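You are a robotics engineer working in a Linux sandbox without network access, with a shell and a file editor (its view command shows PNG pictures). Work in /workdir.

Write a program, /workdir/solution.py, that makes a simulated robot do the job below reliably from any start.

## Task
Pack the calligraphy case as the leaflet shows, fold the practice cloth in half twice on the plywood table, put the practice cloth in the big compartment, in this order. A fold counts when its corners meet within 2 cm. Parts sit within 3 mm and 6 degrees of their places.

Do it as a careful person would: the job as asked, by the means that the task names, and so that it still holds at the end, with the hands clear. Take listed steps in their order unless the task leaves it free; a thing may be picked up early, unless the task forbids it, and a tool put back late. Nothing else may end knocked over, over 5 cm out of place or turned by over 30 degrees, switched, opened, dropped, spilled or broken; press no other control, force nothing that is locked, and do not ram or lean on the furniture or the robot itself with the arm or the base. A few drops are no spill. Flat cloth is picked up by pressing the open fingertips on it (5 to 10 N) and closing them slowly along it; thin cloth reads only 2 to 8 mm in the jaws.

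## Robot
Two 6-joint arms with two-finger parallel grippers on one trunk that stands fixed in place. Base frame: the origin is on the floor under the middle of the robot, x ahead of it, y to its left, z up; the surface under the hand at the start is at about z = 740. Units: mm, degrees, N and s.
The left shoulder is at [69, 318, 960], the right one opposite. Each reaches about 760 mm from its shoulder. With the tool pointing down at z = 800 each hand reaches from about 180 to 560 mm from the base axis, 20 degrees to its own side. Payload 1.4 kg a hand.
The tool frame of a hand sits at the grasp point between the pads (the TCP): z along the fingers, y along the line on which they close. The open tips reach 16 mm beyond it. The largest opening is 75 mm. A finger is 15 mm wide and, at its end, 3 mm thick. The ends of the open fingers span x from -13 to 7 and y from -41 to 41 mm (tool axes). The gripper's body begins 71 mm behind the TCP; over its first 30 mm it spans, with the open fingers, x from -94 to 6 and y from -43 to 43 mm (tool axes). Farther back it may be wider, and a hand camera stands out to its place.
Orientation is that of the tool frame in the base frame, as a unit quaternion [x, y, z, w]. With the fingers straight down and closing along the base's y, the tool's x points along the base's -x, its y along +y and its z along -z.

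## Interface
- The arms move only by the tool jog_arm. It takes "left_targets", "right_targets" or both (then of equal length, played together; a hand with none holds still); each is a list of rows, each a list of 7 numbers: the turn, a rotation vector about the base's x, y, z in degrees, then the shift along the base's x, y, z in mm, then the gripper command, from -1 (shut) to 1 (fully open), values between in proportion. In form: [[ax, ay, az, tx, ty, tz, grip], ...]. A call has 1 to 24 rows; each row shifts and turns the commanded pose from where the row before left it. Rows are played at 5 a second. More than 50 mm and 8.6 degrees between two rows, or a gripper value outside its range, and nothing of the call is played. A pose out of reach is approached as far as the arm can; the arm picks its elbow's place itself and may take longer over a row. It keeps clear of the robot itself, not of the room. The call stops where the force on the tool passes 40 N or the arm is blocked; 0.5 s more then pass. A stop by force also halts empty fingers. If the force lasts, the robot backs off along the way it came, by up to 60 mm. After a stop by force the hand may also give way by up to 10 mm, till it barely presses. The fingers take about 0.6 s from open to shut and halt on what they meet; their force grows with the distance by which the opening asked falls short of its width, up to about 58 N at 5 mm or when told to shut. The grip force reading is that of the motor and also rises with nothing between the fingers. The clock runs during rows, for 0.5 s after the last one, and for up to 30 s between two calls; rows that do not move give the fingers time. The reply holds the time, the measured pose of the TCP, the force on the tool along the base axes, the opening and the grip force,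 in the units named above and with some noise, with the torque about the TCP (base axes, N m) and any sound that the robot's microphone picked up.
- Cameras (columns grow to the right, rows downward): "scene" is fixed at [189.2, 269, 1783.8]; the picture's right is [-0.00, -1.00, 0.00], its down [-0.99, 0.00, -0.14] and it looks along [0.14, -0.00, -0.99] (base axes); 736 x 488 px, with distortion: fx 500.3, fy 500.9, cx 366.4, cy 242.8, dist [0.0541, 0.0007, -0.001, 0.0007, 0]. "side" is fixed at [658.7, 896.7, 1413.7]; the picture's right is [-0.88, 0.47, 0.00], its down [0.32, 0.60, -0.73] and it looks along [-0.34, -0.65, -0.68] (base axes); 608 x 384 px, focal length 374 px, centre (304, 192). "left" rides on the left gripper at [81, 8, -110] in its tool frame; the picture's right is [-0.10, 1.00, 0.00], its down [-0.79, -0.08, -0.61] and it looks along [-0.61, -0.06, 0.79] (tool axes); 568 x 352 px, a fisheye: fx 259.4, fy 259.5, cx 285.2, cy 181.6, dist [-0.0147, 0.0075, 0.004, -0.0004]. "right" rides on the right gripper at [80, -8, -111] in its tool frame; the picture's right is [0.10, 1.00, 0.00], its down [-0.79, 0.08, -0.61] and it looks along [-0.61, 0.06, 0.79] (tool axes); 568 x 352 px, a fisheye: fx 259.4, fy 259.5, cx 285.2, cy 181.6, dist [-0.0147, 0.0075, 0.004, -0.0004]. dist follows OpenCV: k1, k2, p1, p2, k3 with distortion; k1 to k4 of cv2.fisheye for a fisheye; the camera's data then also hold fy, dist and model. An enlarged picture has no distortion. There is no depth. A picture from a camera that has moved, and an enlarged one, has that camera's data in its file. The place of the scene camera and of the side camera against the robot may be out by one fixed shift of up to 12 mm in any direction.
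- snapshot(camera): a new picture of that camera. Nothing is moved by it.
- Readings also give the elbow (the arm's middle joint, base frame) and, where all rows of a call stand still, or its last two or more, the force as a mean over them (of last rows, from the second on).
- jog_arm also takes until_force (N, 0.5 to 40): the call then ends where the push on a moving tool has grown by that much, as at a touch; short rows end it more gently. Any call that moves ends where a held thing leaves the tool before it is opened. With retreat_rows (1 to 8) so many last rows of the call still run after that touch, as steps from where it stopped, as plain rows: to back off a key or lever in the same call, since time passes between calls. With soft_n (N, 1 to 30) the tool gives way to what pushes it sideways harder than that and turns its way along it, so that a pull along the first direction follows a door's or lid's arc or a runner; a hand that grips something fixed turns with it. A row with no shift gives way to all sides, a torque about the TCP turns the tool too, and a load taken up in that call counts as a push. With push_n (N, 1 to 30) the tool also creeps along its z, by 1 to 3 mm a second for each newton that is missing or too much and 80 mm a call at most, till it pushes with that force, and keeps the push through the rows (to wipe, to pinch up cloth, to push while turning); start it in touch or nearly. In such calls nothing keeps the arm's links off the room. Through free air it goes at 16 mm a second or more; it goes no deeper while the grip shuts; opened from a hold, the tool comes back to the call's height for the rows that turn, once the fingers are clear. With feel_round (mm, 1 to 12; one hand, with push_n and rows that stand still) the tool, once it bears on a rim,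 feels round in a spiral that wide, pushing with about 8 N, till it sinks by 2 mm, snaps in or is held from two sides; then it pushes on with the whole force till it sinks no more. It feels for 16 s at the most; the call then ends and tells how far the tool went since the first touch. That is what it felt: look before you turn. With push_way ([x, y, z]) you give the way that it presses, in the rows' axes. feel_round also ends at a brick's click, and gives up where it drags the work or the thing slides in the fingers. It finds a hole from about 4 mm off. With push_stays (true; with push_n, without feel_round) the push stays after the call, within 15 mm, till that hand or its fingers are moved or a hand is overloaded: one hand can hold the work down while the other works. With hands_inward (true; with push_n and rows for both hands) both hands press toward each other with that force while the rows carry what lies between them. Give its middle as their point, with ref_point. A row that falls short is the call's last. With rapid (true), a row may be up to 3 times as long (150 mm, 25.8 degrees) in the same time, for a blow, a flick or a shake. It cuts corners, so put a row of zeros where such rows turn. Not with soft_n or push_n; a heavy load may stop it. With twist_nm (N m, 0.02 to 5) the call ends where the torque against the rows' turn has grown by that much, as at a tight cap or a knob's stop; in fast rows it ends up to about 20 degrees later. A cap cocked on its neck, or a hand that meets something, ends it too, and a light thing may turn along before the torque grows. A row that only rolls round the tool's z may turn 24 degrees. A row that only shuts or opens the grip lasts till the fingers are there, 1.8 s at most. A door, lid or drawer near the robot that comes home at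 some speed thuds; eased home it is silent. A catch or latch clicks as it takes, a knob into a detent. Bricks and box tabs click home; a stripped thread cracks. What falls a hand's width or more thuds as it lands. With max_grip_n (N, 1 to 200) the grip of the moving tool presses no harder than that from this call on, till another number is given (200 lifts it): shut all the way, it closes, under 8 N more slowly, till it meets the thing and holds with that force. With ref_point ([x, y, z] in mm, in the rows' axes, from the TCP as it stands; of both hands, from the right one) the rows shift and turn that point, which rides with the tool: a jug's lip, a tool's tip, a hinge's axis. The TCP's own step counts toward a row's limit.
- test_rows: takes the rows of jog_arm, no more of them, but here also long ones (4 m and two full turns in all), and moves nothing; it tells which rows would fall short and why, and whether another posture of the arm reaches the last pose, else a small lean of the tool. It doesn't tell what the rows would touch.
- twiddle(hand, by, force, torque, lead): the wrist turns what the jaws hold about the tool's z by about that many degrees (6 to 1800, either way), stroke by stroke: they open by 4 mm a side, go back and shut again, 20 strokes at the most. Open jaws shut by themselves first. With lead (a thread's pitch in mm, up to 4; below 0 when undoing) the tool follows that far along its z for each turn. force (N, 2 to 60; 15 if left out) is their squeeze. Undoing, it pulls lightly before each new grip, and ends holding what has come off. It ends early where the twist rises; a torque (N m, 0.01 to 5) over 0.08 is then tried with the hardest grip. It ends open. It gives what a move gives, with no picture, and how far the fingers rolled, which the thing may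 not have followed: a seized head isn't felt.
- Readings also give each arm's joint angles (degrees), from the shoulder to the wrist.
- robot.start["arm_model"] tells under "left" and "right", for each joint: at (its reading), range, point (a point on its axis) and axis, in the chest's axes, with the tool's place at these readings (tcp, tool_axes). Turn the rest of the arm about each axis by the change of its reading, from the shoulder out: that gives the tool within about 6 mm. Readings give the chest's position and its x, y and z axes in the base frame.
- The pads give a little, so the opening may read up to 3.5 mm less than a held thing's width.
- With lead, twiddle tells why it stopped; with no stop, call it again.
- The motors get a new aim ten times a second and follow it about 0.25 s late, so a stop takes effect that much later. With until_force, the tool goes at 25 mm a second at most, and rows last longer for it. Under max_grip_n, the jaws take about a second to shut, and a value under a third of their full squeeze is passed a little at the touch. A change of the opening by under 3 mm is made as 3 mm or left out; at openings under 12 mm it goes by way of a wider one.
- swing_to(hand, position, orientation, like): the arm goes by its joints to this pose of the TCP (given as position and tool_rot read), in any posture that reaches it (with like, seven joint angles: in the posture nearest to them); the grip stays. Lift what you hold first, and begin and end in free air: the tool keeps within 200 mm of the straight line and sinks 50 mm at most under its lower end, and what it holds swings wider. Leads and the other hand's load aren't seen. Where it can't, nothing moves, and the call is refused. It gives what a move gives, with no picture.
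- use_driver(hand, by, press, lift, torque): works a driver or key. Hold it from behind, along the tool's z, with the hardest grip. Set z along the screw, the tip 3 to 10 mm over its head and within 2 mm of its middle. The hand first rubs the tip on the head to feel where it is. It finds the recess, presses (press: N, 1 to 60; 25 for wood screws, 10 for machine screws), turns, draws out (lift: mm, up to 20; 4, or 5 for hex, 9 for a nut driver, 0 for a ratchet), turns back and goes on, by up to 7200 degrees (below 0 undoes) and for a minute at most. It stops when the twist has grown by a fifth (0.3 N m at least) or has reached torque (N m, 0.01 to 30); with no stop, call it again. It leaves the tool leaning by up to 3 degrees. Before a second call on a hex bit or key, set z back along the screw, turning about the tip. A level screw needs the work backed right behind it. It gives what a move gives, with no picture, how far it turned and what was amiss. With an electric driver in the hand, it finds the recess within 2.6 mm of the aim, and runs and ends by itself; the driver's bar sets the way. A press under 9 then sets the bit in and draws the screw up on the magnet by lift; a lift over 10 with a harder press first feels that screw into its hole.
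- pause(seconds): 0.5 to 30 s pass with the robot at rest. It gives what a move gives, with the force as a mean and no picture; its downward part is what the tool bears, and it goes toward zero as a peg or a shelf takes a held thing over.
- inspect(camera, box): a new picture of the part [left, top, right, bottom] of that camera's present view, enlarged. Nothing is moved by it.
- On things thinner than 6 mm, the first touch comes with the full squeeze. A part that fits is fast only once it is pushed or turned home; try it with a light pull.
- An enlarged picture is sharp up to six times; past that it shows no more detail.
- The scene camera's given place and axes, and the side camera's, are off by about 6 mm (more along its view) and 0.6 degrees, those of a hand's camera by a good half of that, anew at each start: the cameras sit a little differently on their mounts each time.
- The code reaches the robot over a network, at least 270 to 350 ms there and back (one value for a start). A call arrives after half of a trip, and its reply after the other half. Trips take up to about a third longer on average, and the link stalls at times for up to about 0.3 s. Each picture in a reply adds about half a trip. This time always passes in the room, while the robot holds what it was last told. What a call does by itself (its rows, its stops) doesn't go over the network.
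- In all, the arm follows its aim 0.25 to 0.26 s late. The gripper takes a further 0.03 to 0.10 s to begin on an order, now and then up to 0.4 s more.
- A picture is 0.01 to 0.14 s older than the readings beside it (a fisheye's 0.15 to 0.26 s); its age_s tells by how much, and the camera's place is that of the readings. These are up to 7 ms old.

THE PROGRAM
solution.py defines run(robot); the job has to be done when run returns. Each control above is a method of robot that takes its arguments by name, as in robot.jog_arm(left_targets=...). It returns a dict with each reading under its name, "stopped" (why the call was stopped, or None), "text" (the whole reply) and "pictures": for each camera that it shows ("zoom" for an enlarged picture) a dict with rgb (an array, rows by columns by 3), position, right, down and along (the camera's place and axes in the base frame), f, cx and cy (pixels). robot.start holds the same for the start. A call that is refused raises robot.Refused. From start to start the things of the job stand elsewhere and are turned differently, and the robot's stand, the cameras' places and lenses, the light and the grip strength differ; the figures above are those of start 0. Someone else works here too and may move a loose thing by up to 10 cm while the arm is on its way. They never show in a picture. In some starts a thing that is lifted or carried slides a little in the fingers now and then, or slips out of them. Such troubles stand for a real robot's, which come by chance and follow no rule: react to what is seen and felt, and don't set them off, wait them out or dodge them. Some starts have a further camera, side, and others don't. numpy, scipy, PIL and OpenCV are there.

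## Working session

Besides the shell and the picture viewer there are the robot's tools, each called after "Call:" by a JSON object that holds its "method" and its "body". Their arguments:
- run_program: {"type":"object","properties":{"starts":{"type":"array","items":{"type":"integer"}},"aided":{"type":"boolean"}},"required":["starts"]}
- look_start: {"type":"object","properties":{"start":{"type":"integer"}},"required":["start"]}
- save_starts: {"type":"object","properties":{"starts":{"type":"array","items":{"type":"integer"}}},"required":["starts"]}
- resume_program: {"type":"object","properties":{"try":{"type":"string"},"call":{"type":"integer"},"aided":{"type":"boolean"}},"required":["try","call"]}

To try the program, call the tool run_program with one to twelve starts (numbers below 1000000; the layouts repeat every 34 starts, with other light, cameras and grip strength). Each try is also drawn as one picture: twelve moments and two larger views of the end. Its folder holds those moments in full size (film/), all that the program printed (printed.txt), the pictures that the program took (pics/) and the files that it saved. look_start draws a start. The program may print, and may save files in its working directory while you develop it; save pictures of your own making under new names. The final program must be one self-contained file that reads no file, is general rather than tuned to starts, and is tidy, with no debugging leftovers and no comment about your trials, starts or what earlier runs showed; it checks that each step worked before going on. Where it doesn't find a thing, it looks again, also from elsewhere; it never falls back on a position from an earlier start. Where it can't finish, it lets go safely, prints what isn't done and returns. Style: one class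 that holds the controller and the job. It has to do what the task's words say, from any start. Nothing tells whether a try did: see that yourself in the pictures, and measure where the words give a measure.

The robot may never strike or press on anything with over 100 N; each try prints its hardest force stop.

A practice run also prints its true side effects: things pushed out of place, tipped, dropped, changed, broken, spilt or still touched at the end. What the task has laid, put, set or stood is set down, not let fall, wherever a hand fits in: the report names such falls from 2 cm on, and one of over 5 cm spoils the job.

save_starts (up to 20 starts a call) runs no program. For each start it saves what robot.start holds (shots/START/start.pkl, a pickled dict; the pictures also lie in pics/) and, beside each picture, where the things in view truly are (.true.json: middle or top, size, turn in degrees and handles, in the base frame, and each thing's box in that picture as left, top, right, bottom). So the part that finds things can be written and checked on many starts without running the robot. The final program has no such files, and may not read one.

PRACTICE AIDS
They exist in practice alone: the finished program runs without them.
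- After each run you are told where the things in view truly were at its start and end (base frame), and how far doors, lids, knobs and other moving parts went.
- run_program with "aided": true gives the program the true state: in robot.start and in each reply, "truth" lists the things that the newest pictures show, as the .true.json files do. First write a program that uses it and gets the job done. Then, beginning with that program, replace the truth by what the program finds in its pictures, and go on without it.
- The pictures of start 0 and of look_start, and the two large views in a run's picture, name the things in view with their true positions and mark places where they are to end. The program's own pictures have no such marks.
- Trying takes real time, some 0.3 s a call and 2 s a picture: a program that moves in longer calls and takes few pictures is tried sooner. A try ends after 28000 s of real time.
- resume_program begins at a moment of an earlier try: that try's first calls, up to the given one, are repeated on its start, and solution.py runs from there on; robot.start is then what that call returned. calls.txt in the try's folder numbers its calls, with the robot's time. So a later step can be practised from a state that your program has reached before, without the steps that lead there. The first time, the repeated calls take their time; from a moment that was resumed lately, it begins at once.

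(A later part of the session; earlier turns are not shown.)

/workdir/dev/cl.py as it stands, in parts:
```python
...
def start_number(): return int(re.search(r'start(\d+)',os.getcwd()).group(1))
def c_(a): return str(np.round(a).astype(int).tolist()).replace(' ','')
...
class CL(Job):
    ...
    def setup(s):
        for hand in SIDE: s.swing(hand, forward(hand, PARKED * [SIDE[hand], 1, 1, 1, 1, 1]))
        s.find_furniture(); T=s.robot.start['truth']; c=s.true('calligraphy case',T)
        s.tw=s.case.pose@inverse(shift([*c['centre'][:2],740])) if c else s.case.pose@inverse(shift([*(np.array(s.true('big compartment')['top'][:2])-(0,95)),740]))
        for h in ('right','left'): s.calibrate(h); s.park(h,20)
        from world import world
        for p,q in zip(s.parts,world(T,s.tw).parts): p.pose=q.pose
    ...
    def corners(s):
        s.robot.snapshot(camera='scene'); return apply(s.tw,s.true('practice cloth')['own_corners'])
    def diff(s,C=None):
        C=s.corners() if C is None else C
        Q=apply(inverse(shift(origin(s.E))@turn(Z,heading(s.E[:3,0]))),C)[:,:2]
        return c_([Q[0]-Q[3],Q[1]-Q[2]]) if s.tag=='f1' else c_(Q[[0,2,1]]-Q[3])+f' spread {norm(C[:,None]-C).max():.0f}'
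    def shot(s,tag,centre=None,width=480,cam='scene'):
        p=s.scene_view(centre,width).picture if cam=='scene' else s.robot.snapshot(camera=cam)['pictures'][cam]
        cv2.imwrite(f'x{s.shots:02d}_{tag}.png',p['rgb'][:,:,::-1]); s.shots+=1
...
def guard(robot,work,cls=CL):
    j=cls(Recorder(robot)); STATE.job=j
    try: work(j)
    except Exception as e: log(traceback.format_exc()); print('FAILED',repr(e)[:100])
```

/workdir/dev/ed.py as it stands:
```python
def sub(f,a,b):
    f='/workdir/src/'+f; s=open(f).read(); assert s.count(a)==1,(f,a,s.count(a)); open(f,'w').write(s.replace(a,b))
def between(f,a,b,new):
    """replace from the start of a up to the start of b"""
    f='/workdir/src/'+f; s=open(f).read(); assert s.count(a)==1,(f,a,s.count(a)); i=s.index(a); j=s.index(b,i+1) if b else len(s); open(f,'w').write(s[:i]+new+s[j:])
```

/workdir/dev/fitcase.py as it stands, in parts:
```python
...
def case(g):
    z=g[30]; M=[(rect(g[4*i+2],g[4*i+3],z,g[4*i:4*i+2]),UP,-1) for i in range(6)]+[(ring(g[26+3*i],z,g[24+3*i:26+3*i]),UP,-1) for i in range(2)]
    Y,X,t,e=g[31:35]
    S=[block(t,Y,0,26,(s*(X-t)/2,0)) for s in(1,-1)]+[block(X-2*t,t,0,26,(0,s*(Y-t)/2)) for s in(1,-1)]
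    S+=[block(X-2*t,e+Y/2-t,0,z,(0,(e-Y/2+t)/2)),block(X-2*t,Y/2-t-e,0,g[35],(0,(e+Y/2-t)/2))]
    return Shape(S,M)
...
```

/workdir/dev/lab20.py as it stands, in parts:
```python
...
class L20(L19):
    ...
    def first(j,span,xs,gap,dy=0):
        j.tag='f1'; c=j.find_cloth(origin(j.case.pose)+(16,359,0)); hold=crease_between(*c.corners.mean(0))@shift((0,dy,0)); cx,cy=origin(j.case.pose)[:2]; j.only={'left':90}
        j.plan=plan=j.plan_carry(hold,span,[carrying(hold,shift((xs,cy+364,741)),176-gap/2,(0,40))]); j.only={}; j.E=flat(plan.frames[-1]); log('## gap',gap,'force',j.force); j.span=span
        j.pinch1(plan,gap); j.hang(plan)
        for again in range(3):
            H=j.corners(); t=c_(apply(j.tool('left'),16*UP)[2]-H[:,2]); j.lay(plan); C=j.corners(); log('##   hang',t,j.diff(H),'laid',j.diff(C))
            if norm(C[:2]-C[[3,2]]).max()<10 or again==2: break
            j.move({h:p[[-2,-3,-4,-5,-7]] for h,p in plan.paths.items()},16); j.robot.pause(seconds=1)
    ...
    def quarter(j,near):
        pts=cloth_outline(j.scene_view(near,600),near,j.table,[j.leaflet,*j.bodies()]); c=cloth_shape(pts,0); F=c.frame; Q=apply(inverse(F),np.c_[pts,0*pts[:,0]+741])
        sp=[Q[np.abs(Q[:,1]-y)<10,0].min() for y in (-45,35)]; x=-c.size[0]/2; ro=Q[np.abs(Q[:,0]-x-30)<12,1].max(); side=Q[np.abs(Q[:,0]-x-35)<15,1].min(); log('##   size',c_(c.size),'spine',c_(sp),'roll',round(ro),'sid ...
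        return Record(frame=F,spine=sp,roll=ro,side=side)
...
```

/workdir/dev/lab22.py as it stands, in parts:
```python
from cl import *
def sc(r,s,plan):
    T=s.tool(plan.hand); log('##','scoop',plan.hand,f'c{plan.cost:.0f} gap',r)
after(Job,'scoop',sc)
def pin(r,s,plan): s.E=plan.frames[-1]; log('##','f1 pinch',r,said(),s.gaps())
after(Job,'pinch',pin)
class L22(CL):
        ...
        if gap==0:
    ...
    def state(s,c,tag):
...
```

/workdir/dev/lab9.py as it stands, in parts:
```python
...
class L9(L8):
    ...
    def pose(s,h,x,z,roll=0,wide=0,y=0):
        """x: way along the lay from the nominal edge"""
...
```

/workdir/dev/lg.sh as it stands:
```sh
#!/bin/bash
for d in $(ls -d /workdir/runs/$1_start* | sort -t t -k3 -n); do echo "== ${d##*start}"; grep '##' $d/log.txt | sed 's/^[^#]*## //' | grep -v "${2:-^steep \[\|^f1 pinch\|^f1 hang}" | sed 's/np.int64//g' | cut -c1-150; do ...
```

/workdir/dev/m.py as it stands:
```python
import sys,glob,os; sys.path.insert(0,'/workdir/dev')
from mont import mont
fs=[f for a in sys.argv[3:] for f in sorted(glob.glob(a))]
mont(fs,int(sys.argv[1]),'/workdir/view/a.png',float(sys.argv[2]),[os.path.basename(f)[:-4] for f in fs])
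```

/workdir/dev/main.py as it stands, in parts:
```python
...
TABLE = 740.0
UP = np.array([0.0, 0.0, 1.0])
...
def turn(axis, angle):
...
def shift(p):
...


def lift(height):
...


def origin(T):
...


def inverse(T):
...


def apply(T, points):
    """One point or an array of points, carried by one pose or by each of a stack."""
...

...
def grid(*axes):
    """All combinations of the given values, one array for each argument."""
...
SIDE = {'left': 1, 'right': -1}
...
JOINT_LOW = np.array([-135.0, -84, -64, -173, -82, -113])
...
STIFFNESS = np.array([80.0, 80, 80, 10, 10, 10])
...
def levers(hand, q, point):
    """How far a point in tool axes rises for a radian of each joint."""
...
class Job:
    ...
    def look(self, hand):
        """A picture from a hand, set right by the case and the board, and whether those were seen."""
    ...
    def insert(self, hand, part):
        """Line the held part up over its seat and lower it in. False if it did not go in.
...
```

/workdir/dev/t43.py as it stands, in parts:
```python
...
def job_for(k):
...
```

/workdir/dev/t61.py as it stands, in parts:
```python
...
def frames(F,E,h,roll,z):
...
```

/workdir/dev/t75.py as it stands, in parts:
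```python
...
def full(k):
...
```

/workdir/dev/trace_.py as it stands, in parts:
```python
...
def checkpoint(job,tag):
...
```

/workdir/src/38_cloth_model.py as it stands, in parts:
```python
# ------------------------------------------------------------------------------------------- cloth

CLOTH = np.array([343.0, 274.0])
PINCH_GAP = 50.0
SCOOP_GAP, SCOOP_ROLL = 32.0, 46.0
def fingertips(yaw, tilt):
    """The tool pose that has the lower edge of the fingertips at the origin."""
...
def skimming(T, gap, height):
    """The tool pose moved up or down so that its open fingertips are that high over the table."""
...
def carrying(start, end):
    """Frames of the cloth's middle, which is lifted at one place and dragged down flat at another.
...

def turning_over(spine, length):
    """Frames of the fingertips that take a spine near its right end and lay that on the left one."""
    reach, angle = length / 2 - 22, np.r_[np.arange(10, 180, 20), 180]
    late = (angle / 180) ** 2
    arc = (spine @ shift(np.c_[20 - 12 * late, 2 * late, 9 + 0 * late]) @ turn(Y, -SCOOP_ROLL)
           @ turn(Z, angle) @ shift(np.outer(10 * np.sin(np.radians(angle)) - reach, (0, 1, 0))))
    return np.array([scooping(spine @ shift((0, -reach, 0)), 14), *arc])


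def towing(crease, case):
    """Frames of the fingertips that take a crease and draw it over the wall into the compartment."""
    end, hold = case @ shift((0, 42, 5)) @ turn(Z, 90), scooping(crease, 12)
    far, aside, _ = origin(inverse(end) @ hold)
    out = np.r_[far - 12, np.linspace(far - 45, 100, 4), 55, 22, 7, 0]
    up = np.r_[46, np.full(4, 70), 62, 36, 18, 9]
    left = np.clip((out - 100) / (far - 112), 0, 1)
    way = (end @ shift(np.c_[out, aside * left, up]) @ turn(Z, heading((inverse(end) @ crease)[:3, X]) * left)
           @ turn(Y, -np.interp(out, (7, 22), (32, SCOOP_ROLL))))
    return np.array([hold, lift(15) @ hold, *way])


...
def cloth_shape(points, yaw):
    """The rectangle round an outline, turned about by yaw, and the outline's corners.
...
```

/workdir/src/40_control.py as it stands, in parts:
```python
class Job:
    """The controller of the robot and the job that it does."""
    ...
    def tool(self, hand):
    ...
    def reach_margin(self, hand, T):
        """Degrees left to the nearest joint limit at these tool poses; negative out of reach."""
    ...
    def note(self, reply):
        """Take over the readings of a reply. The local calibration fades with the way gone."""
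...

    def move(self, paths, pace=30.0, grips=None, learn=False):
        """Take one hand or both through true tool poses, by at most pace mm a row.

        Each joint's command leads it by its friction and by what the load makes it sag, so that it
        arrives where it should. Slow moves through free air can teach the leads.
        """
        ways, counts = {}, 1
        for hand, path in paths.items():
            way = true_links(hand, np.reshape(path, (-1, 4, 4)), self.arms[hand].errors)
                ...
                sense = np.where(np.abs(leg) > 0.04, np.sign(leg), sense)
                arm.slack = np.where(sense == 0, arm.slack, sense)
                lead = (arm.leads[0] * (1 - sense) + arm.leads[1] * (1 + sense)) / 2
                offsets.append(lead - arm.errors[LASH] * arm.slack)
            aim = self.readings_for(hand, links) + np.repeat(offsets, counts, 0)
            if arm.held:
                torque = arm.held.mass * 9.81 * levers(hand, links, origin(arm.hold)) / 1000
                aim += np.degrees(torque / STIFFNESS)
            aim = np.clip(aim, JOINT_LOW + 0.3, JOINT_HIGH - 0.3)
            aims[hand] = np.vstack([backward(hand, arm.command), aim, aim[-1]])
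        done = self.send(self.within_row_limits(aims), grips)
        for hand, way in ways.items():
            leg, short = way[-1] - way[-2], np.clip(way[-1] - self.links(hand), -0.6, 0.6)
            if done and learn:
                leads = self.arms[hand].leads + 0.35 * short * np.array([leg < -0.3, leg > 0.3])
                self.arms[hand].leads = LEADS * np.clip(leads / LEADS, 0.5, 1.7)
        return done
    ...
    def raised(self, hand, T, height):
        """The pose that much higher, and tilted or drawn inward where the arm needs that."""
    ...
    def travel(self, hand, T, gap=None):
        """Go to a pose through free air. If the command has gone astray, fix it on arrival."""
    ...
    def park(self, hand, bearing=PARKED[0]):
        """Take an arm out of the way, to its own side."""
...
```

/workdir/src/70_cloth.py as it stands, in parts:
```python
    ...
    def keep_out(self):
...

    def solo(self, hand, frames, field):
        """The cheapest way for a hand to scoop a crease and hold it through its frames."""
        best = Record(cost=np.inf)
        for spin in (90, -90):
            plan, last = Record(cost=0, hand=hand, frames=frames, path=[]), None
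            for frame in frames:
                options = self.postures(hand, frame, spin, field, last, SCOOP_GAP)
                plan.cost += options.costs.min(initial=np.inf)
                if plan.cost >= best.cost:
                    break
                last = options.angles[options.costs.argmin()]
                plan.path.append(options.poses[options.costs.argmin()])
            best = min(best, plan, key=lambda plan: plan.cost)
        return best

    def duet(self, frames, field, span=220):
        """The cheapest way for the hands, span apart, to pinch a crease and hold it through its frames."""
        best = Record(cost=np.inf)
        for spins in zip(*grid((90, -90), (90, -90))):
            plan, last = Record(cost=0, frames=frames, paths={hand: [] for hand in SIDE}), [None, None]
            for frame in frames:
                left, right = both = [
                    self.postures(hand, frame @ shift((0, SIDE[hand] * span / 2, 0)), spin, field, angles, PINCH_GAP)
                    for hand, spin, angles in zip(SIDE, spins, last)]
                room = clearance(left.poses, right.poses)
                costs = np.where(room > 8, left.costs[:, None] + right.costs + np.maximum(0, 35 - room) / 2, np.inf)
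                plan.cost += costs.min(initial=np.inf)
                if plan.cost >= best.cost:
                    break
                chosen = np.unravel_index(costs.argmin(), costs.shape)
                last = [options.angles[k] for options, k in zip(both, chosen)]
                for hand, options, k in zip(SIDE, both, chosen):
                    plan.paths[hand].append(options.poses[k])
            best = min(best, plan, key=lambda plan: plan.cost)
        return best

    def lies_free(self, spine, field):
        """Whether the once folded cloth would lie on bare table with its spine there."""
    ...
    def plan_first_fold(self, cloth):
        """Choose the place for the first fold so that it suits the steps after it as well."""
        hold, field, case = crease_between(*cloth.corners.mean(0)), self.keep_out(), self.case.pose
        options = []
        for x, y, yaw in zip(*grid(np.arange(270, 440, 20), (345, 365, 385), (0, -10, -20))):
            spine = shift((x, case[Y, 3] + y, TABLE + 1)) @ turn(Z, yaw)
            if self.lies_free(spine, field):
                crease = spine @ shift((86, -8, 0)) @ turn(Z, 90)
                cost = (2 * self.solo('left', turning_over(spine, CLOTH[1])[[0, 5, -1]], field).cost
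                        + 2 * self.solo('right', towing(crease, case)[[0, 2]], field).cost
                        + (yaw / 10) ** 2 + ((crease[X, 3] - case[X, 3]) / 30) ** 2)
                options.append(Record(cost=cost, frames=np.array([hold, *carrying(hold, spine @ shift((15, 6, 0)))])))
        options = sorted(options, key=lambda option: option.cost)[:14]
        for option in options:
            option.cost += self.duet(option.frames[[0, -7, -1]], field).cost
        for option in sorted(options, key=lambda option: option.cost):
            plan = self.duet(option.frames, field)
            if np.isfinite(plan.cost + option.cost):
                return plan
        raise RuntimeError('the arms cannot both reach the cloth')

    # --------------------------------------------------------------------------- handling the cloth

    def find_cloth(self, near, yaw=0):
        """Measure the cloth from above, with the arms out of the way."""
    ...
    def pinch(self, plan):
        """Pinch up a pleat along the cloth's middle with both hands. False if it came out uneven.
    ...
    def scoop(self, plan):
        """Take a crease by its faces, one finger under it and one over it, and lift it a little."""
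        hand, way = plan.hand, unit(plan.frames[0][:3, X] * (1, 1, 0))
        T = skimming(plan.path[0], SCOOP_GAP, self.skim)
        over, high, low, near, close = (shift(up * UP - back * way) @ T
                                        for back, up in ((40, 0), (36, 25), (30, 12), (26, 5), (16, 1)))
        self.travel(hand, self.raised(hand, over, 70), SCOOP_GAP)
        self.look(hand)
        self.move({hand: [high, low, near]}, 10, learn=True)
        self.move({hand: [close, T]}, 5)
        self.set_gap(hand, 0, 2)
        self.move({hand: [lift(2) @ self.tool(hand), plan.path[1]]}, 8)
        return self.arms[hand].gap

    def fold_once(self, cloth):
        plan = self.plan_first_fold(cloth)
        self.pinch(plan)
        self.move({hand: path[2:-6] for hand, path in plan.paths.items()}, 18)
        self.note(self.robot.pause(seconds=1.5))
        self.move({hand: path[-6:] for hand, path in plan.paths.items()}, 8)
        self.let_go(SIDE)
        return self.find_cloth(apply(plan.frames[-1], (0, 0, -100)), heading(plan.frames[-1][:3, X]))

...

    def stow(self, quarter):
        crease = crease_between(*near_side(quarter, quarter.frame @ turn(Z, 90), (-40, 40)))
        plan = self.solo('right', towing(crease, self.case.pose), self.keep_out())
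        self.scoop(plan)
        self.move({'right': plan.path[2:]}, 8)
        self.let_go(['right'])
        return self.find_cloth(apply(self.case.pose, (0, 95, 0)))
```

```bash
cd /workdir && cp src/70_cloth.py old/70_cloth_regrasp.py && cp src/38_cloth_model.py old/38_regrasp.py && grep -n "def off" -A6 dev/lab1[789].py dev/lab20.py | cut -c1-220; python - <<'EOF'
import sys; sys.path.insert(0,'dev')
from ed import *
between('38_cloth_model.py','def turning_over','def towing','''def turning_over(spine):
    """Frames of the left fingertips as they lay their end of the spine on the other end."""
    angle = np.r_[np.arange(10, 180, 20), 180]
    late = (angle / 180) ** 2
    return (spine @ shift(np.c_[-10 * late, -15 * late, 9 + 0 * late]) @ turn(Y, -SCOOP_ROLL) @ turn(Z, -angle)
            @ shift(np.outer(SPAN / 2 - 10 * np.sin(np.radians(angle)), (0, 1, 0))))


''')
sub('38_cloth_model.py','PINCH_GAP = 50.0','PINCH_GAP, SPAN = 50.0, 220.0')
sub('40_control.py','grips=None, learn=False):','grips=None, learn=False, press=0.0):')
sub('40_control.py','''            aim = np.clip(aim, JOINT_LOW''','''            aim -= np.degrees(press * levers(hand, links, 16 * UP) / 1000 / STIFFNESS)
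            aim = np.clip(aim, JOINT_LOW''')
sub('70_cloth.py','''    def solo(self, hand, frames, field):
        """The cheapest way for a hand to scoop a crease and hold it through its frames."""
        best = Record(cost=np.inf)
        for spin in (90, -90):
            plan, last = Record(cost=0, hand=hand, frames=frames, path=[]), None
''','''    def solo(self, hand, frames, field, spins=(90, -90), angles=None):
        """The cheapest way for a hand to hold a crease through its frames; without angles, to scoop it first."""
        best = Record(cost=np.inf)
        for spin in spins:
            plan, last = Record(cost=0, hand=hand, frames=frames, path=[]), angles
''')
sub('70_cloth.py','''    def duet(self, frames, field, span=220):
        """The cheapest way for the hands, span apart, to pinch a crease and hold it through its frames."""
        best = Record(cost=np.inf)
        for spins in zip(*grid((90, -90), (90, -90))):''','''    def duet(self, frames, field):
        """The cheapest way for both hands to pinch a crease and hold it through its frames."""
        best = Record(cost=np.inf)
        for spins in ((90, 90), (90, -90)):''')
sub('70_cloth.py','SIDE[hand] * span / 2','SIDE[hand] * SPAN / 2')
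between('70_cloth.py','        for x, y, yaw in zip(*grid(np.arange(270','    # ------------------------------------------------------------------------'+'--- handling the cloth','''        for x, y in zip(*grid(np.arange(250, 440, 20), (345, 365, 385))):
            spine = shift((x, case[Y, 3] + y, TABLE + 1))
            if self.lies_free(spine @ shift((-15, 0, 0)), field):
                flip = self.solo('left', turning_over(spine), field, [90], (0, 0))
                cost = 2 * flip.cost + ((x + 70 - case[X, 3]) / 40) ** 2 + (385 - y) / 20
                options.append(Record(cost=cost, flip=flip, spine=spine, frames=np.array([hold, *carrying(hold, spine)])))
        options = sorted(options, key=lambda option: option.cost)[:14]
        for option in options:
            option.cost += self.duet(option.frames[[0, -7, -1]], field).cost
        for option in sorted(options, key=lambda option: option.cost):
            plan = self.duet(option.frames, field)
            if np.isfinite(plan.cost + option.cost):
                plan.flip, plan.spine = option.flip.path, option.spine
                return plan
        raise RuntimeError('the arms cannot both reach the cloth')

''')
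between('70_cloth.py','    def fold_once','    def stow','''    def fold(self, cloth):
        plan = self.plan_first_fold(cloth)
        self.pinch(plan)
        self.move({hand: path[2:-6] for hand, path in plan.paths.items()}, 18)
        self.note(self.robot.pause(seconds=1.5))
        self.move({hand: path[-6:] for hand, path in plan.paths.items()}, 8)
        self.let_go(['right'])
        self.park('right', 30)
        self.move({'left': plan.flip[:-1]}, 12)
        self.move({'left': plan.flip[-1]}, 5)
        self.let_go(['left'])
        return self.find_cloth(apply(plan.spine, (70, -70, 0)))

    def turn_round(self, quarter, angle, goal):
        """Press the left fingertips on the folded cloth, turn it by an angle and slide it to a place."""
        steps = np.linspace(0, 1, 13)
        middle = origin(quarter.frame)
        places = shift(middle + np.outer(np.minimum(2 * steps, 1), goal - middle) + 3 * UP)
        paths = [places @ turn(Z, spin + angle * steps) @ fingertips(0, 0) for spin in self.spins]
        path = max(paths, key=lambda path: min(self.reach_margin('left', path).min(), 8))
        self.travel('left', self.raised('left', path[0], 60), 75)
        self.look('left')
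        self.move({'left': [lift(25) @ path[0], lift(8) @ path[0]]}, 10)
        self.move({'left': path[0]}, 3, press=self.force)
        self.move({'left': path[1:]}, self.pace, press=self.force)
        self.move({'left': [lift(height) @ self.tool('left') for height in (10, 50)]}, 10)
        return self.find_cloth(goal)

''')
sub('70_cloth.py','skimming(plan.path[0], SCOOP_GAP, self.skim)','skimming(plan.path[0], SCOOP_GAP, -0.5)')
EOF
cat > dev/lab23.py <<'EOF'
from lab22 import *
class L23(L22):
    def let_go(s,hands):
        if hands==['right'] and s.tag=='f1': log('## f1',s.diff()); s.tag='f2'
        Job.let_go(s,hands)
    def move(s,paths,pace=30,grips=None,learn=False,press=0.):
        if press and len(np.reshape(paths['left'],(-1,4,4)))>3:
            P=paths['left']; z=[]
            for part in (P[:4],P[4:8],P[8:]):
                r=Job.move(s,{'left':part},pace,press=press); z.append(round(apply(s.tool('left'),16*UP)[2]-TABLE,1)); s.shot('turn',cam='left')
            log('##   z',*z); return r
        return Job.move(s,paths,pace,grips,learn,press)
def whole(j,way):
    j.setup()
    q=j.fold(j.find_cloth(origin(j.case.pose)+(16,359,0))); j.state(q,'f2'); j.tag='rot'; checkpoint(j,'quarter')
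    goal=origin(q.frame).copy(); goal[1]=j.case.pose[1,3]+375; j.E=j.E@turn(Z,180)
    q=j.turn_round(q,way,goal); j.state(q,'rot'); j.tag='in'; checkpoint(j,'turned')
    e=j.stow(q); j.state(e,'in'); log('## in case',c_(apply(inverse(j.case.pose),j.corners())-(0,95,0)))
EOF
cat > solution.py <<'EOF'
import sys; sys.path.insert(0,'/workdir/dev')
from lab23 import *
def work(j):
    n=start_number()//34%4; j.force=(4,8)[n%2]; j.pace=20; way=(180,-180)[n//2]; j.spins=(-90,-75,-105,-120,-60,-135) if way>0 else (90,75,60,105,45,30); log('## force',j.force,way); whole(j,way)
def run(robot): guard(robot,work,L23)
EOF
python dev/build.py && python -c "import solution" && cd dev && cat > t90.py <<'EOF'
from t75 import *
seen=set()
for k in range(34):
    j=job_for(k); cx,cy=origin(j.case.pose)[:2].round()
    if (cx,cy) in seen: continue
    seen.add((cx,cy))
    if len(seen)%2!=int(sys.argv[1]): continue
    j=full(k); t=time.process_time(); print(k,int(cx),int(cy),end=' ')
    try:
        p=j.plan_first_fold(cloth_shape(np.float32(j.C[:,:2]),0)); S=p.spine; f=j.keep_out()
        tl=lambda F,T:[int(round(np.degrees(np.arcsin((inverse(a)@b)[1,2])))) for a,b in zip(F,T)]
        b=j.solo('right',towing(shift((S[0,3]+70,cy+305,741))@turn(Z,90),j.case.pose),f)
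        print(f'c{p.cost:.0f} at',c_(origin(S)[:2]-(0,cy)),[tl(p.frames[[0,-1]],np.array(p.paths[h])[[0,-1]]) for h in SIDE],'flip',tl(turning_over(S),p.flip)[::3],f'tow {b.cost:.0f}',tl(b.frames,b.path)[::5],round(time.process_time()-t),flush=True)
    except Exception as e: print('ERR',repr(e))
EOF
(python t90.py 0 > o1.txt & python t90.py 1 > o2.txt; wait); cat o1.txt o2.txt
```

```text
dev/lab17.py:27:    def off(j,hand):
dev/lab17.py-28-        j.move({hand:lift(5)@j.tool(hand)},6); j.set_gap(hand,20,3); back=lift(6)@j.tool(hand)@lift(-28); j.move({hand:[back,j.raised(hand,back,70)]},12)
dev/lab17.py-29-    def flip(j,roll):
dev/lab17.py-30-        j.tag='f2'; j.off('right'); j.park('right',20); j.shot('f1done',origin(j.E)+(70,0,0),460)
dev/lab17.py-31-        P=j.plan_flip(j.E,j.span,roll,(0,0)); j.move({'left':P[:5]},12); j.shot('flipmid',origin(j.E)+(70,0,0),460); j.move({'left':P[5:-1]},12); j.move({'left':P[-1]},5); j.shot('flipend',cam='left'); j.
dev/lab17.py-32-        for h in SIDE: j.park(h,50)
dev/lab17.py-33-        j.shot('flipped',origin(j.E)+(70,-40,0),400); log('##   flipped',j.diff())
1 398 -290 c13 at [370,385] [[-10, -10], [15, 15]] flip [0, 0, 0, 0] tow 0 [0, 0, 0] 2
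5 448 -140 c31 at [370,385] [[0, -5], [25, 20]] flip [0, 0, 0, 0] tow 0 [0, 0, 0] 2
7 348 -90 c30 at [330,385] [[-5, -10], [20, 15]] flip [0, 0, 0, 0] tow 0 [0, 0, 0] 2
10 448 -190 c20 at [370,385] [[-10, -5], [15, 20]] flip [0, 0, 0, 0] tow 0 [0, 0, 0] 2
16 498 -190 c31 at [390,385] [[0, -5], [30, 20]] flip [0, 0, 0, 0] tow 0 [0, 0, 0] 2
22 348 -140 c21 at [350,385] [[-10, -5], [15, 20]] flip [0, 0, 0, 0] tow 0 [0, 0, 0] 2
32 448 -240 c17 at [390,385] [[-10, -5], [15, 20]] flip [0, 0, 0, 0] tow 0 [0, 0, 0] 2
0 398 -140 c22 at [350,385] [[-10, -5], [15, 20]] flip [0, 0, 0, 0] tow 0 [0, 0, 0] 2
2 398 -190 c17 at [370,385] [[-10, -5], [15, 20]] flip [0, 0, 0, 5] tow 0 [0, 0, 0] 2
6 348 -190 c15 at [350,385] [[-10, -10], [15, 15]] flip [0, 0, 0, 0] tow 0 [0, 0, 0] 2
9 348 -290 c15 at [350,385] [[-10, -10], [15, 15]] flip [0, 0, 0, 0] tow 0 [0, 0, 0] 2
11 348 -240 c15 at [350,365] [[-10, -10], [15, 15]] flip [0, 0, 0, -5] tow 0 [0, 0, 0] 2
21 398 -240 c14 at [370,365] [[-10, -10], [15, 15]] flip [0, 0, 0, 5] tow 0 [0, 0, 0] 4
29 398 -90 c34 at [330,385] [[0, -5], [25, 20]] flip [0, 0, 0, 0] tow 0 [0, 0, 0] 2
```

Call:
{"method": "run_program", "body": {"starts": [3,9,41,42,81,85,129,130], "aided": true}}

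```text
start 3: the program ran to its end; ended at 244 s after 125 calls; force stops 0; side effects: none; picture: runs/045_start3/film.png
truly, at the start (base frame, mm): beige writing brush middle [413.0, 528.0, 764.0], turned -90.0 degrees; brass paperweight middle [498.0, 610.0, 749.0], turned -85.0 degrees; brown writing brush middle [413.0, 488.0, 764.0], turned -90.0 degrees; brass paperweight middle [529.0, 567.0, 758.0], turned -81.0 degrees; ink stone middle [238.0, 375.0, 758.0], turned -5.0 degrees; black ink bottle middle [486.0, 443.0, 782.0], turned -90.0 degrees; stone seal middle [558.0, 520.0, 777.0], turned 13.0 degrees; seal paste pot middle [512.0, 383.0, 760.0], turned 121.0 degrees; ink stone cover middle [408.0, 405.0, 757.0], turned -90.0 degrees; paste pot cover middle [548.0, 467.0, 763.0], turned -90.0 degrees; practice cloth middle [414.0, 170.0, 741.0], its own corners [[240.0, 314.0, 741.0], [237.0, 40.0, 741.0], [580.0, 32.0, 741.0], [583.0, 305.0, 741.0]], 100% lying open; plywood table top [598.0, 155.0, 740.0], turned 90.0 degrees; big compartment top [398.0, -95.0, 744.0], turned -90.0 degrees; calligraphy case middle [398.0, -190.0, 753.0], turned -90.0 degrees; calligraphy parts board middle [413.0, 475.0, 750.0], turned -90.0 degrees
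truly, at the end (base frame, mm): beige writing brush middle [413.0, 528.0, 764.0], turned -90.0 degrees; brass paperweight middle [498.0, 610.0, 749.0], turned -85.0 degrees; brown writing brush middle [413.0, 488.0, 764.0], turned -90.0 degrees; brass paperweight middle [529.0, 567.0, 758.0], turned -81.0 degrees; ink stone middle [238.0, 375.0, 758.0], turned -5.0 degrees; black ink bottle middle [486.0, 443.0, 782.0], turned -90.0 degrees; stone seal middle [558.0, 520.0, 777.0], turned 13.0 degrees; seal paste pot middle [512.0, 383.0, 760.0], turned 121.0 degrees; ink stone cover middle [408.0, 405.0, 757.0], turned -90.0 degrees; paste pot cover middle [548.0, 467.0, 763.0], turned -90.0 degrees; practice cloth middle [395.0, -99.0, 749.0], its own corners [[301.0, -42.0, 749.0], [311.0, -43.0, 745.0], [310.0, -42.0, 747.0], [313.0, -40.0, 748.0]], 27% lying open; plywood table top [598.0, 155.0, 740.0], turned 90.0 degrees; big compartment top [398.0, -95.0, 744.0], turned -90.0 degrees; letter rail middle [371.0, -602.0, 759.0], turned -90.0 degrees; blue letter tile middle [438.0, -539.0, 780.0], turned -90.0 degrees; orange letter tile middle [438.0, -581.0, 780.0], turned -90.0 degrees

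start 9: the program ran to its end; ended at 250 s after 123 calls; force stops 0; side effects: none; picture: runs/045_start9/film.png
truly, at the start (base frame, mm): beige writing brush middle [363.0, 428.0, 764.0], turned -90.0 degrees; brass paperweight middle [225.0, 402.0, 758.0], turned -7.0 degrees; brown writing brush middle [363.0, 388.0, 764.0], turned -90.0 degrees; brass paperweight middle [457.0, 497.0, 758.0], turned -165.0 degrees; ink stone middle [220.0, 279.0, 760.0], turned 148.0 degrees; black ink bottle middle [436.0, 343.0, 782.0], turned -90.0 degrees; stone seal middle [519.0, 240.0, 768.0], turned -171.0 degrees; seal paste pot middle [539.0, 435.0, 757.0], turned -144.0 degrees; ink stone cover middle [358.0, 305.0, 757.0], turned -90.0 degrees; paste pot cover middle [339.0, 525.0, 754.0], turned 172.0 degrees; practice cloth middle [364.0, 69.0, 741.0], its own corners [[190.0, 214.0, 741.0], [187.0, -60.0, 741.0], [530.0, -68.0, 741.0], [533.0, 205.0, 741.0]], 100% lying open; plywood table top [548.0, 55.0, 740.0], turned 90.0 degrees; big compartment top [348.0, -195.0, 744.0], turned -90.0 degrees; calligraphy parts board middle [363.0, 375.0, 750.0], turned -90.0 degrees; calligraphy leaflet middle [658.0, 52.0, 873.0], turned -88.0 degrees; calligraphy case middle [348.0, -290.0, 753.0], turned -90.0 degrees
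truly, at the end (base frame, mm): beige writing brush middle [363.0, 428.0, 764.0], turned -90.0 degrees; brass paperweight middle [225.0, 402.0, 758.0], turned -7.0 degrees; brown writing brush middle [363.0, 388.0, 764.0], turned -90.0 degrees; brass paperweight middle [457.0, 497.0, 758.0], turned -165.0 degrees; ink stone middle [220.0, 279.0, 760.0], turned 148.0 degrees; black ink bottle middle [436.0, 343.0, 782.0], turned -90.0 degrees; stone seal middle [519.0, 240.0, 768.0], turned -171.0 degrees; seal paste pot middle [539.0, 435.0, 757.0], turned -144.0 degrees; ink stone cover middle [358.0, 305.0, 757.0], turned -90.0 degrees; paste pot cover middle [339.0, 525.0, 754.0], turned 172.0 degrees; practice cloth middle [348.0, -203.0, 749.0], its own corners [[248.0, -156.0, 748.0], [279.0, -132.0, 745.0], [276.0, -129.0, 747.0], [279.0, -132.0, 749.0]], 28% lying open; plywood table top [548.0, 55.0, 740.0], turned 90.0 degrees; big compartment top [348.0, -195.0, 744.0], turned -90.0 degrees; blue letter tile middle [388.0, -639.0, 780.0], turned -90.0 degrees; orange letter tile middle [388.0, -681.0, 780.0], turned -90.0 degrees; letter rail middle [321.0, -702.0, 759.0], turned -90.0 degrees

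start 41: the program ran to its end; ended at 252 s after 125 calls; force stops 0; side effects: none; picture: runs/045_start41/film.png
truly, at the start (base frame, mm): beige writing brush middle [363.0, 628.0, 764.0], turned -90.0 degrees; brass paperweight middle [305.0, 709.0, 755.0], turned -52.0 degrees; brown writing brush middle [363.0, 588.0, 764.0], turned -90.0 degrees; brass paperweight middle [456.0, 691.0, 758.0], turned 75.0 degrees; ink stone middle [218.0, 499.0, 760.0], turned -15.0 degrees; black ink bottle middle [436.0, 543.0, 782.0], turned -90.0 degrees; stone seal middle [288.0, 439.0, 768.0], turned -169.0 degrees; seal paste pot middle [496.0, 491.0, 760.0], turned -90.0 degrees; ink stone cover middle [358.0, 505.0, 757.0], turned -90.0 degrees; paste pot cover middle [498.0, 567.0, 763.0], turned -90.0 degrees; practice cloth middle [365.0, 269.0, 741.0], its own corners [[190.0, 412.0, 741.0], [190.0, 139.0, 741.0], [531.0, 132.0, 744.0], [533.0, 405.0, 741.0]], 100% lying open; plywood table top [548.0, 255.0, 740.0], turned 90.0 degrees; big compartment top [348.0, 5.0, 744.0], turned -90.0 degrees; calligraphy case middle [348.0, -90.0, 753.0], turned -90.0 degrees; calligraphy parts board middle [363.0, 575.0, 750.0], turned -90.0 degrees; calligraphy leaflet middle [622.0, 135.0, 873.0], turned -100.0 degrees
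truly, at the end (base frame, mm): beige writing brush middle [363.0, 628.0, 764.0], turned -90.0 degrees; brass paperweight middle [305.0, 709.0, 755.0], turned -52.0 degrees; brown writing brush middle [363.0, 588.0, 764.0], turned -90.0 degrees; brass paperweight middle [456.0, 691.0, 758.0], turned 75.0 degrees; ink stone middle [218.0, 499.0, 760.0], turned -15.0 degrees; black ink bottle middle [436.0, 543.0, 782.0], turned -90.0 degrees; stone seal middle [258.0, 434.0, 750.0], turned -171.0 degrees; seal paste pot middle [496.0, 491.0, 760.0], turned -90.0 degrees; ink stone cover middle [358.0, 505.0, 757.0], turned -90.0 degrees; paste pot cover middle [498.0, 567.0, 763.0], turned -90.0 degrees; practice cloth middle [352.0, 6.0, 749.0], its own corners [[266.0, 72.0, 750.0], [267.0, 66.0, 745.0], [268.0, 68.0, 746.0], [282.0, 73.0, 748.0]], 26% lying open; plywood table top [548.0, 255.0, 740.0], turned 90.0 degrees; big compartment top [348.0, 5.0, 744.0], turned -90.0 degrees; letter rail middle [321.0, -502.0, 759.0], turned -90.0 degrees; red letter tile middle [388.0, -523.0, 780.0], turned -90.0 degrees; orange letter tile middle [388.0, -481.0, 780.0], turned -90.0 degrees

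start 42: the program ran to its end; ended at 240 s after 117 calls; force stops 0; side effects: none; picture: runs/045_start42/film.png
truly, at the start (base frame, mm): beige writing brush middle [416.0, 511.0, 764.0], turned -91.0 degrees; brass paperweight middle [309.0, 628.0, 749.0], turned -150.0 degrees; brown writing brush middle [415.0, 471.0, 764.0], turned -91.0 degrees; brass paperweight middle [468.0, 607.0, 748.0], turned 84.0 degrees; ink stone middle [241.0, 368.0, 758.0], turned 178.0 degrees; black ink bottle middle [488.0, 426.0, 782.0], turned -90.0 degrees; stone seal middle [301.0, 382.0, 777.0], turned 105.0 degrees; seal paste pot middle [561.0, 360.0, 760.0], turned -113.0 degrees; ink stone cover middle [410.0, 388.0, 757.0], turned -90.0 degrees; paste pot cover middle [257.0, 462.0, 763.0], turned -46.0 degrees; practice cloth middle [414.0, 169.0, 741.0], its own corners [[240.0, 314.0, 741.0], [237.0, 40.0, 741.0], [580.0, 32.0, 741.0], [583.0, 305.0, 741.0]], 100% lying open; plywood table top [598.0, 155.0, 740.0], turned 90.0 degrees; big compartment top [398.0, -95.0, 744.0], turned -90.0 degrees; calligraphy parts board middle [415.0, 458.0, 750.0], turned -90.0 degrees; calligraphy case middle [398.0, -190.0, 753.0], turned -90.0 degrees
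truly, at the end (base frame, mm): beige writing brush middle [416.0, 511.0, 764.0], turned -91.0 degrees; brass paperweight middle [309.0, 628.0, 749.0], turned -150.0 degrees; brown writing brush middle [415.0, 471.0, 764.0], turned -91.0 degrees; brass paperweight middle [468.0, 607.0, 748.0], turned 84.0 degrees; ink stone middle [241.0, 368.0, 758.0], turned 178.0 degrees; black ink bottle middle [488.0, 426.0, 782.0], turned -90.0 degrees; stone seal middle [301.0, 382.0, 777.0], turned 105.0 degrees; seal paste pot middle [561.0, 360.0, 760.0], turned -113.0 degrees; ink stone cover middle [410.0, 388.0, 757.0], turned -90.0 degrees; paste pot cover middle [257.0, 462.0, 763.0], turned -46.0 degrees; practice cloth middle [396.0, -100.0, 749.0], its own corners [[300.0, -48.0, 749.0], [331.0, -15.0, 745.0], [333.0, -14.0, 747.0], [316.0, -45.0, 747.0]], 30% lying open; plywood table top [598.0, 155.0, 740.0], turned 90.0 degrees; big compartment top [398.0, -95.0, 744.0], turned -90.0 degrees; letter rail middle [371.0, -602.0, 759.0], turned -90.0 degrees; blue letter tile middle [438.0, -539.0, 780.0], turned -90.0 degrees; orange letter tile middle [438.0, -581.0, 780.0], turned -90.0 degrees

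start 81: the program ran to its end; ended at 265 s after 127 calls; force stops 0; side effects: none; picture: runs/045_start81/film.png
truly, at the start (base frame, mm): beige writing brush middle [411.0, 567.0, 764.0], turned -91.0 degrees; brass paperweight middle [252.0, 634.0, 758.0], turned -110.0 degrees; brown writing brush middle [411.0, 527.0, 764.0], turned -91.0 degrees; brass paperweight middle [453.0, 649.0, 756.0], turned -2.0 degrees; ink stone middle [297.0, 446.0, 760.0], turned -91.0 degrees; black ink bottle middle [522.0, 686.0, 756.0], turned 1.0 degrees; stone seal middle [288.0, 383.0, 768.0], turned 176.0 degrees; seal paste pot middle [564.0, 438.0, 760.0], turned -158.0 degrees; ink stone cover middle [404.0, 445.0, 757.0], turned -91.0 degrees; paste pot cover middle [545.0, 504.0, 763.0], turned -91.0 degrees; practice cloth middle [414.0, 219.0, 741.0], its own corners [[240.0, 364.0, 741.0], [237.0, 90.0, 741.0], [580.0, 82.0, 741.0], [583.0, 355.0, 741.0]], 100% lying open; plywood table top [598.0, 205.0, 740.0], turned 90.0 degrees; big compartment top [398.0, -45.0, 744.0], turned -90.0 degrees; calligraphy case middle [398.0, -140.0, 753.0], turned -90.0 degrees; calligraphy parts board middle [410.0, 515.0, 750.0], turned -91.0 degrees
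truly, at the end (base frame, mm): beige writing brush middle [411.0, 567.0, 764.0], turned -91.0 degrees; brass paperweight middle [252.0, 634.0, 758.0], turned -110.0 degrees; brown writing brush middle [411.0, 527.0, 764.0], turned -91.0 degrees; brass paperweight middle [453.0, 649.0, 756.0], turned -2.0 degrees; ink stone middle [297.0, 446.0, 760.0], turned -91.0 degrees; black ink bottle middle [522.0, 686.0, 756.0], turned 1.0 degrees; stone seal middle [288.0, 383.0, 768.0], turned 176.0 degrees; seal paste pot middle [564.0, 438.0, 760.0], turned -158.0 degrees; ink stone cover middle [404.0, 445.0, 757.0], turned -91.0 degrees; paste pot cover middle [545.0, 504.0, 763.0], turned -91.0 degrees; practice cloth middle [393.0, -44.0, 749.0], its own corners [[297.0, 12.0, 748.0], [306.0, 11.0, 745.0], [323.0, 33.0, 745.0], [307.0, 3.0, 747.0]], 29% lying open; plywood table top [598.0, 205.0, 740.0], turned 90.0 degrees; big compartment top [398.0, -45.0, 744.0], turned -90.0 degrees; letter rail middle [371.0, -552.0, 759.0], turned -90.0 degrees; orange letter tile middle [438.0, -531.0, 780.0], turned -90.0 degrees; blue letter tile middle [438.0, -489.0, 780.0], turned -90.0 degrees

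start 85: the program ran to its end; ended at 246 s after 121 calls; force stops 0; side effects: none; picture: runs/045_start85/film.png
truly, at the start (base frame, mm): beige writing brush middle [363.0, 478.0, 764.0], turned -90.0 degrees; brass paperweight middle [217.0, 557.0, 756.0], turned 1.0 degrees; brown writing brush middle [363.0, 438.0, 764.0], turned -90.0 degrees; brass paperweight middle [444.0, 543.0, 758.0], turned -52.0 degrees; ink stone middle [251.0, 355.0, 760.0], turned -90.0 degrees; black ink bottle middle [436.0, 393.0, 782.0], turned -90.0 degrees; stone seal middle [583.0, 363.0, 750.0], turned -168.0 degrees; seal paste pot middle [505.0, 297.0, 758.0], turned 97.0 degrees; ink stone cover middle [358.0, 355.0, 757.0], turned -90.0 degrees; paste pot cover middle [498.0, 417.0, 763.0], turned -90.0 degrees; practice cloth middle [364.0, 119.0, 741.0], its own corners [[190.0, 264.0, 741.0], [187.0, -10.0, 741.0], [530.0, -18.0, 741.0], [533.0, 255.0, 741.0]], 100% lying open; plywood table top [548.0, 105.0, 740.0], turned 90.0 degrees; big compartment top [348.0, -145.0, 744.0], turned -90.0 degrees; calligraphy parts board middle [363.0, 425.0, 750.0], turned -90.0 degrees; calligraphy case middle [348.0, -240.0, 753.0], turned -90.0 degrees; calligraphy leaflet middle [648.0, 43.0, 873.0], turned -94.0 degrees
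truly, at the end (base frame, mm): beige writing brush middle [363.0, 478.0, 764.0], turned -90.0 degrees; brass paperweight middle [217.0, 557.0, 756.0], turned 1.0 degrees; brown writing brush middle [363.0, 438.0, 764.0], turned -90.0 degrees; brass paperweight middle [444.0, 543.0, 758.0], turned -52.0 degrees; ink stone middle [251.0, 355.0, 760.0], turned -90.0 degrees; black ink bottle middle [436.0, 393.0, 782.0], turned -90.0 degrees; stone seal middle [583.0, 363.0, 750.0], turned -168.0 degrees; seal paste pot middle [505.0, 297.0, 758.0], turned 97.0 degrees; ink stone cover middle [358.0, 355.0, 757.0], turned -90.0 degrees; paste pot cover middle [498.0, 417.0, 763.0], turned -90.0 degrees; practice cloth middle [343.0, -147.0, 749.0], its own corners [[251.0, -100.0, 749.0], [252.0, -102.0, 745.0], [254.0, -87.0, 747.0], [258.0, -97.0, 748.0]], 28% lying open; plywood table top [548.0, 105.0, 740.0], turned 90.0 degrees; big compartment top [348.0, -145.0, 744.0], turned -90.0 degrees; blue letter tile middle [388.0, -589.0, 780.0], turned -90.0 degrees; letter rail middle [321.0, -652.0, 759.0], turned -90.0 degrees; orange letter tile middle [388.0, -631.0, 780.0], turned -90.0 degrees

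start 129: the program ran to its end; ended at 244 s after 114 calls; force stops 0; side effects: none; picture: runs/045_start129/film.png
truly, at the start (base frame, mm): beige writing brush middle [413.0, 528.0, 764.0], turned -90.0 degrees; brass paperweight middle [301.0, 617.0, 754.0], turned 60.0 degrees; brown writing brush middle [413.0, 488.0, 764.0], turned -90.0 degrees; brass paperweight middle [427.0, 614.0, 749.0], turned -99.0 degrees; ink stone middle [269.0, 385.0, 760.0], turned 180.0 degrees; black ink bottle middle [514.0, 624.0, 773.0], turned 153.0 degrees; stone seal middle [322.0, 402.0, 777.0], turned -134.0 degrees; seal paste pot middle [546.0, 391.0, 760.0], turned -90.0 degrees; ink stone cover middle [398.0, 382.0, 757.0], turned 161.0 degrees; paste pot cover middle [548.0, 467.0, 763.0], turned -90.0 degrees; practice cloth middle [414.0, 169.0, 741.0], its own corners [[240.0, 314.0, 741.0], [237.0, 40.0, 741.0], [580.0, 32.0, 741.0], [583.0, 305.0, 741.0]], 100% lying open; plywood table top [598.0, 155.0, 740.0], turned 90.0 degrees; big compartment top [398.0, -95.0, 744.0], turned -90.0 degrees; calligraphy parts board middle [413.0, 475.0, 750.0], turned -90.0 degrees; calligraphy case middle [398.0, -190.0, 753.0], turned -90.0 degrees
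truly, at the end (base frame, mm): beige writing brush middle [413.0, 528.0, 764.0], turned -90.0 degrees; brass paperweight middle [301.0, 617.0, 754.0], turned 60.0 degrees; brown writing brush middle [413.0, 488.0, 764.0], turned -90.0 degrees; brass paperweight middle [427.0, 614.0, 749.0], turned -99.0 degrees; ink stone middle [269.0, 385.0, 760.0], turned 180.0 degrees; black ink bottle middle [514.0, 624.0, 773.0], turned 153.0 degrees; stone seal middle [322.0, 402.0, 777.0], turned -134.0 degrees; seal paste pot middle [546.0, 391.0, 760.0], turned -90.0 degrees; ink stone cover middle [398.0, 382.0, 757.0], turned 161.0 degrees; paste pot cover middle [548.0, 467.0, 763.0], turned -90.0 degrees; practice cloth middle [382.0, -100.0, 749.0], its own corners [[288.0, -55.0, 749.0], [291.0, -48.0, 745.0], [292.0, -45.0, 746.0], [301.0, -46.0, 748.0]], 27% lying open; plywood table top [598.0, 155.0, 740.0], turned 90.0 degrees; big compartment top [398.0, -95.0, 744.0], turned -90.0 degrees; letter rail middle [371.0, -602.0, 759.0], turned -90.0 degrees; blue letter tile middle [438.0, -539.0, 780.0], turned -90.0 degrees; calligraphy parts board middle [413.0, 475.0, 750.0], turned -90.0 degrees

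start 130: the program ran to its end; ended at 245 s after 127 calls; force stops 0; side effects: none; picture: runs/045_start130/film.png
truly, at the start (base frame, mm): beige writing brush middle [363.0, 478.0, 764.0], turned -90.0 degrees; brass paperweight middle [225.0, 569.0, 754.0], turned 58.0 degrees; brown writing brush middle [363.0, 438.0, 764.0], turned -90.0 degrees; brass paperweight middle [401.0, 564.0, 755.0], turned -30.0 degrees; ink stone middle [218.0, 324.0, 760.0], turned -111.0 degrees; black ink bottle middle [332.0, 604.0, 756.0], turned 176.0 degrees; stone seal middle [352.0, 288.0, 768.0], turned 156.0 degrees; seal paste pot middle [455.0, 315.0, 760.0], turned 109.0 degrees; ink stone cover middle [535.0, 493.0, 756.0], turned -102.0 degrees; paste pot cover middle [498.0, 417.0, 763.0], turned -90.0 degrees; practice cloth middle [364.0, 119.0, 741.0], its own corners [[190.0, 264.0, 741.0], [187.0, -10.0, 741.0], [530.0, -18.0, 741.0], [533.0, 255.0, 741.0]], 100% lying open; plywood table top [548.0, 105.0, 740.0], turned 90.0 degrees; big compartment top [348.0, -145.0, 744.0], turned -90.0 degrees; calligraphy parts board middle [363.0, 425.0, 750.0], turned -90.0 degrees; calligraphy case middle [348.0, -240.0, 753.0], turned -90.0 degrees; calligraphy leaflet middle [658.0, -14.0, 873.0], turned -86.0 degrees
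truly, at the end (base frame, mm): beige writing brush middle [363.0, 478.0, 764.0], turned -90.0 degrees; brass paperweight middle [225.0, 569.0, 754.0], turned 58.0 degrees; brown writing brush middle [363.0, 438.0, 764.0], turned -90.0 degrees; brass paperweight middle [401.0, 564.0, 755.0], turned -30.0 degrees; ink stone middle [218.0, 324.0, 760.0], turned -111.0 degrees; black ink bottle middle [332.0, 604.0, 756.0], turned 176.0 degrees; stone seal middle [353.0, 290.0, 768.0], turned 148.0 degrees; seal paste pot middle [455.0, 315.0, 760.0], turned 109.0 degrees; ink stone cover middle [535.0, 493.0, 756.0], turned -102.0 degrees; paste pot cover middle [498.0, 417.0, 763.0], turned -90.0 degrees; practice cloth middle [345.0, -149.0, 750.0], its own corners [[254.0, -88.0, 749.0], [261.0, -93.0, 745.0], [261.0, -92.0, 746.0], [264.0, -138.0, 749.0]], 27% lying open; plywood table top [548.0, 105.0, 740.0], turned 90.0 degrees; big compartment top [348.0, -145.0, 744.0], turned -90.0 degrees; blue letter tile middle [388.0, -589.0, 780.0], turned -90.0 degrees; letter rail middle [321.0, -652.0, 759.0], turned -90.0 degrees; orange letter tile middle [388.0, -631.0, 780.0], turned -90.0 degrees
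```

```bash
cd /workdir && dev/lg.sh 045 'tip z\|^in case' | sed 's/x-\?[0-9.]*g0([0-9.]*) //g'; python dev/m.py 4 0.5 'runs/045_start*/x*_f2.png' 'runs/045_start*/x*_rot.png'
```

```text
== 3
force 4 180
f1 pinch True x-2.0g22(0.31) x2.0g21(0.20) [2.2, 2.0]
f1 [[4,3],[-2,3]]
f2 [[8,-2],[3,2],[1,5]] spread 11 size [180,136] at [436,98] -0
  z 4.5 4.6 4.6
rot [[9,-1],[3,2],[1,5]] spread 11 size [176,134] at [442,184] -2
scoop right c0 gap 3.6
in [[12,2],[3,2],[2,3]] spread 12 size [179,136] at [395,-98] 5
== 9
force 4 180
f1 pinch True x-1.5g23(0.29) x2.5g21(0.25) [2.1, 2.1]
f1 [[7,1],[-1,2]]
f2 [[10,-3],[6,3],[5,5]] spread 11 size [180,136] at [417,-8] -1
  z 5.2 5.2 4.5
rot [[11,-2],[6,3],[6,5]] spread 11 size [176,136] at [423,77] -1
scoop right c0 gap 8.1
in [[31,24],[3,-3],[0,0]] spread 39 size [192,146] at [348,-205] 0
== 41
force 8 180
f1 pinch True x-2.0g23(0.21) x3.0g24(0.12) [2.2, 1.9]
f1 [[8,4],[-18,18]]
f2 [[8,-11],[10,4],[-7,22]] spread 36 size [176,135] at [389,168] 0
  z 4.7 4.6 3.9
rot [[8,-11],[11,4],[-7,22]] spread 36 size [177,140] at [384,282] -4
scoop right c0 gap 3.3
in [[16,1],[14,5],[15,7]] spread 17 size [172,140] at [357,2] 1
== 42
force 8 180
f1 pinch True x-2.0g22(0.29) x2.5g23(0.14) [2.3, 2.0]
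f1 [[9,2],[-17,18]]
f2 [[5,-14],[-6,-18],[-22,1]] spread 31 size [183,133] at [471,95] -1
  z 4.0 4.2 3.7
rot [[8,-11],[-7,-18],[-22,2]] spread 33 size [181,139] at [477,188] -3
scoop right c0 gap 7.4
in [[16,3],[-17,-31],[-15,-30]] spread 47 size [212,168] at [399,-86] -3
== 81
force 4 -180
f1 pinch False x-1.5g22(0.26) x-10.5g32(0.11) [2.6, 2.4]
f1 [[2,17],[14,15]]
f2 [[6,-15],[-14,-16],[4,3]] spread 26 size [177,140] at [470,143] -3
  z 4.0 4.3 3.7
rot [[3,-19],[-11,-19],[4,4]] spread 27 size [176,143] at [470,243] 11
scoop right c2 gap 3.4
in [[10,-9],[-16,-30],[1,-8]] spread 34 size [181,153] at [405,-37] 2
== 85
force 4 -180
f1 pinch True x-1.5g23(0.27) x2.5g22(0.19) [2.2, 1.9]
f1 [[1,9],[-14,23]]
f2 [[5,-8],[1,-14],[-13,10]] spread 28 size [177,142] at [410,29] 0
  z 5.2 5.1 4.0
rot [[4,-7],[5,-12],[-15,7]] spread 28 size [177,143] at [404,148] 18
scoop right c0 gap 3.5
in [[7,3],[4,-10],[6,5]] spread 15 size [175,151] at [343,-141] 10
== 129
force 8 -180
f1 pinch True x-0.5g24(0.24) x2.0g22(0.22) [2.4, 2.4]
f1 [[5,6],[2,5]]
f2 [[13,-2],[5,1],[8,5]] spread 13 size [183,137] at [437,99] -1
  z 3.0 3.8 2.7
rot [[9,1],[4,2],[4,8]] spread 9 size [178,138] at [437,195] 29
scoop right c8 gap 10.8
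in [[13,9],[9,-1],[10,2]] spread 16 size [176,140] at [386,-96] 10
== 130
force 8 -180
f1 pinch True x-1.0g22(0.29) x2.5g22(0.18) [2.1, 1.9]
f1 [[-21,7],[-28,17]]
f2 [[4,-51],[-5,-47],[-32,-26]] spread 53 size [178,137] at [435,9] -5
  z 4.1 4.0 3.5
rot [[4,-63],[5,-47],[-13,-29]] spread 63 size [173,139] at [435,125] 1
scoop right c0 gap 3.5
in [[10,-50],[3,-46],[3,-45]] spread 51 size [175,141] at [351,-155] 3
```

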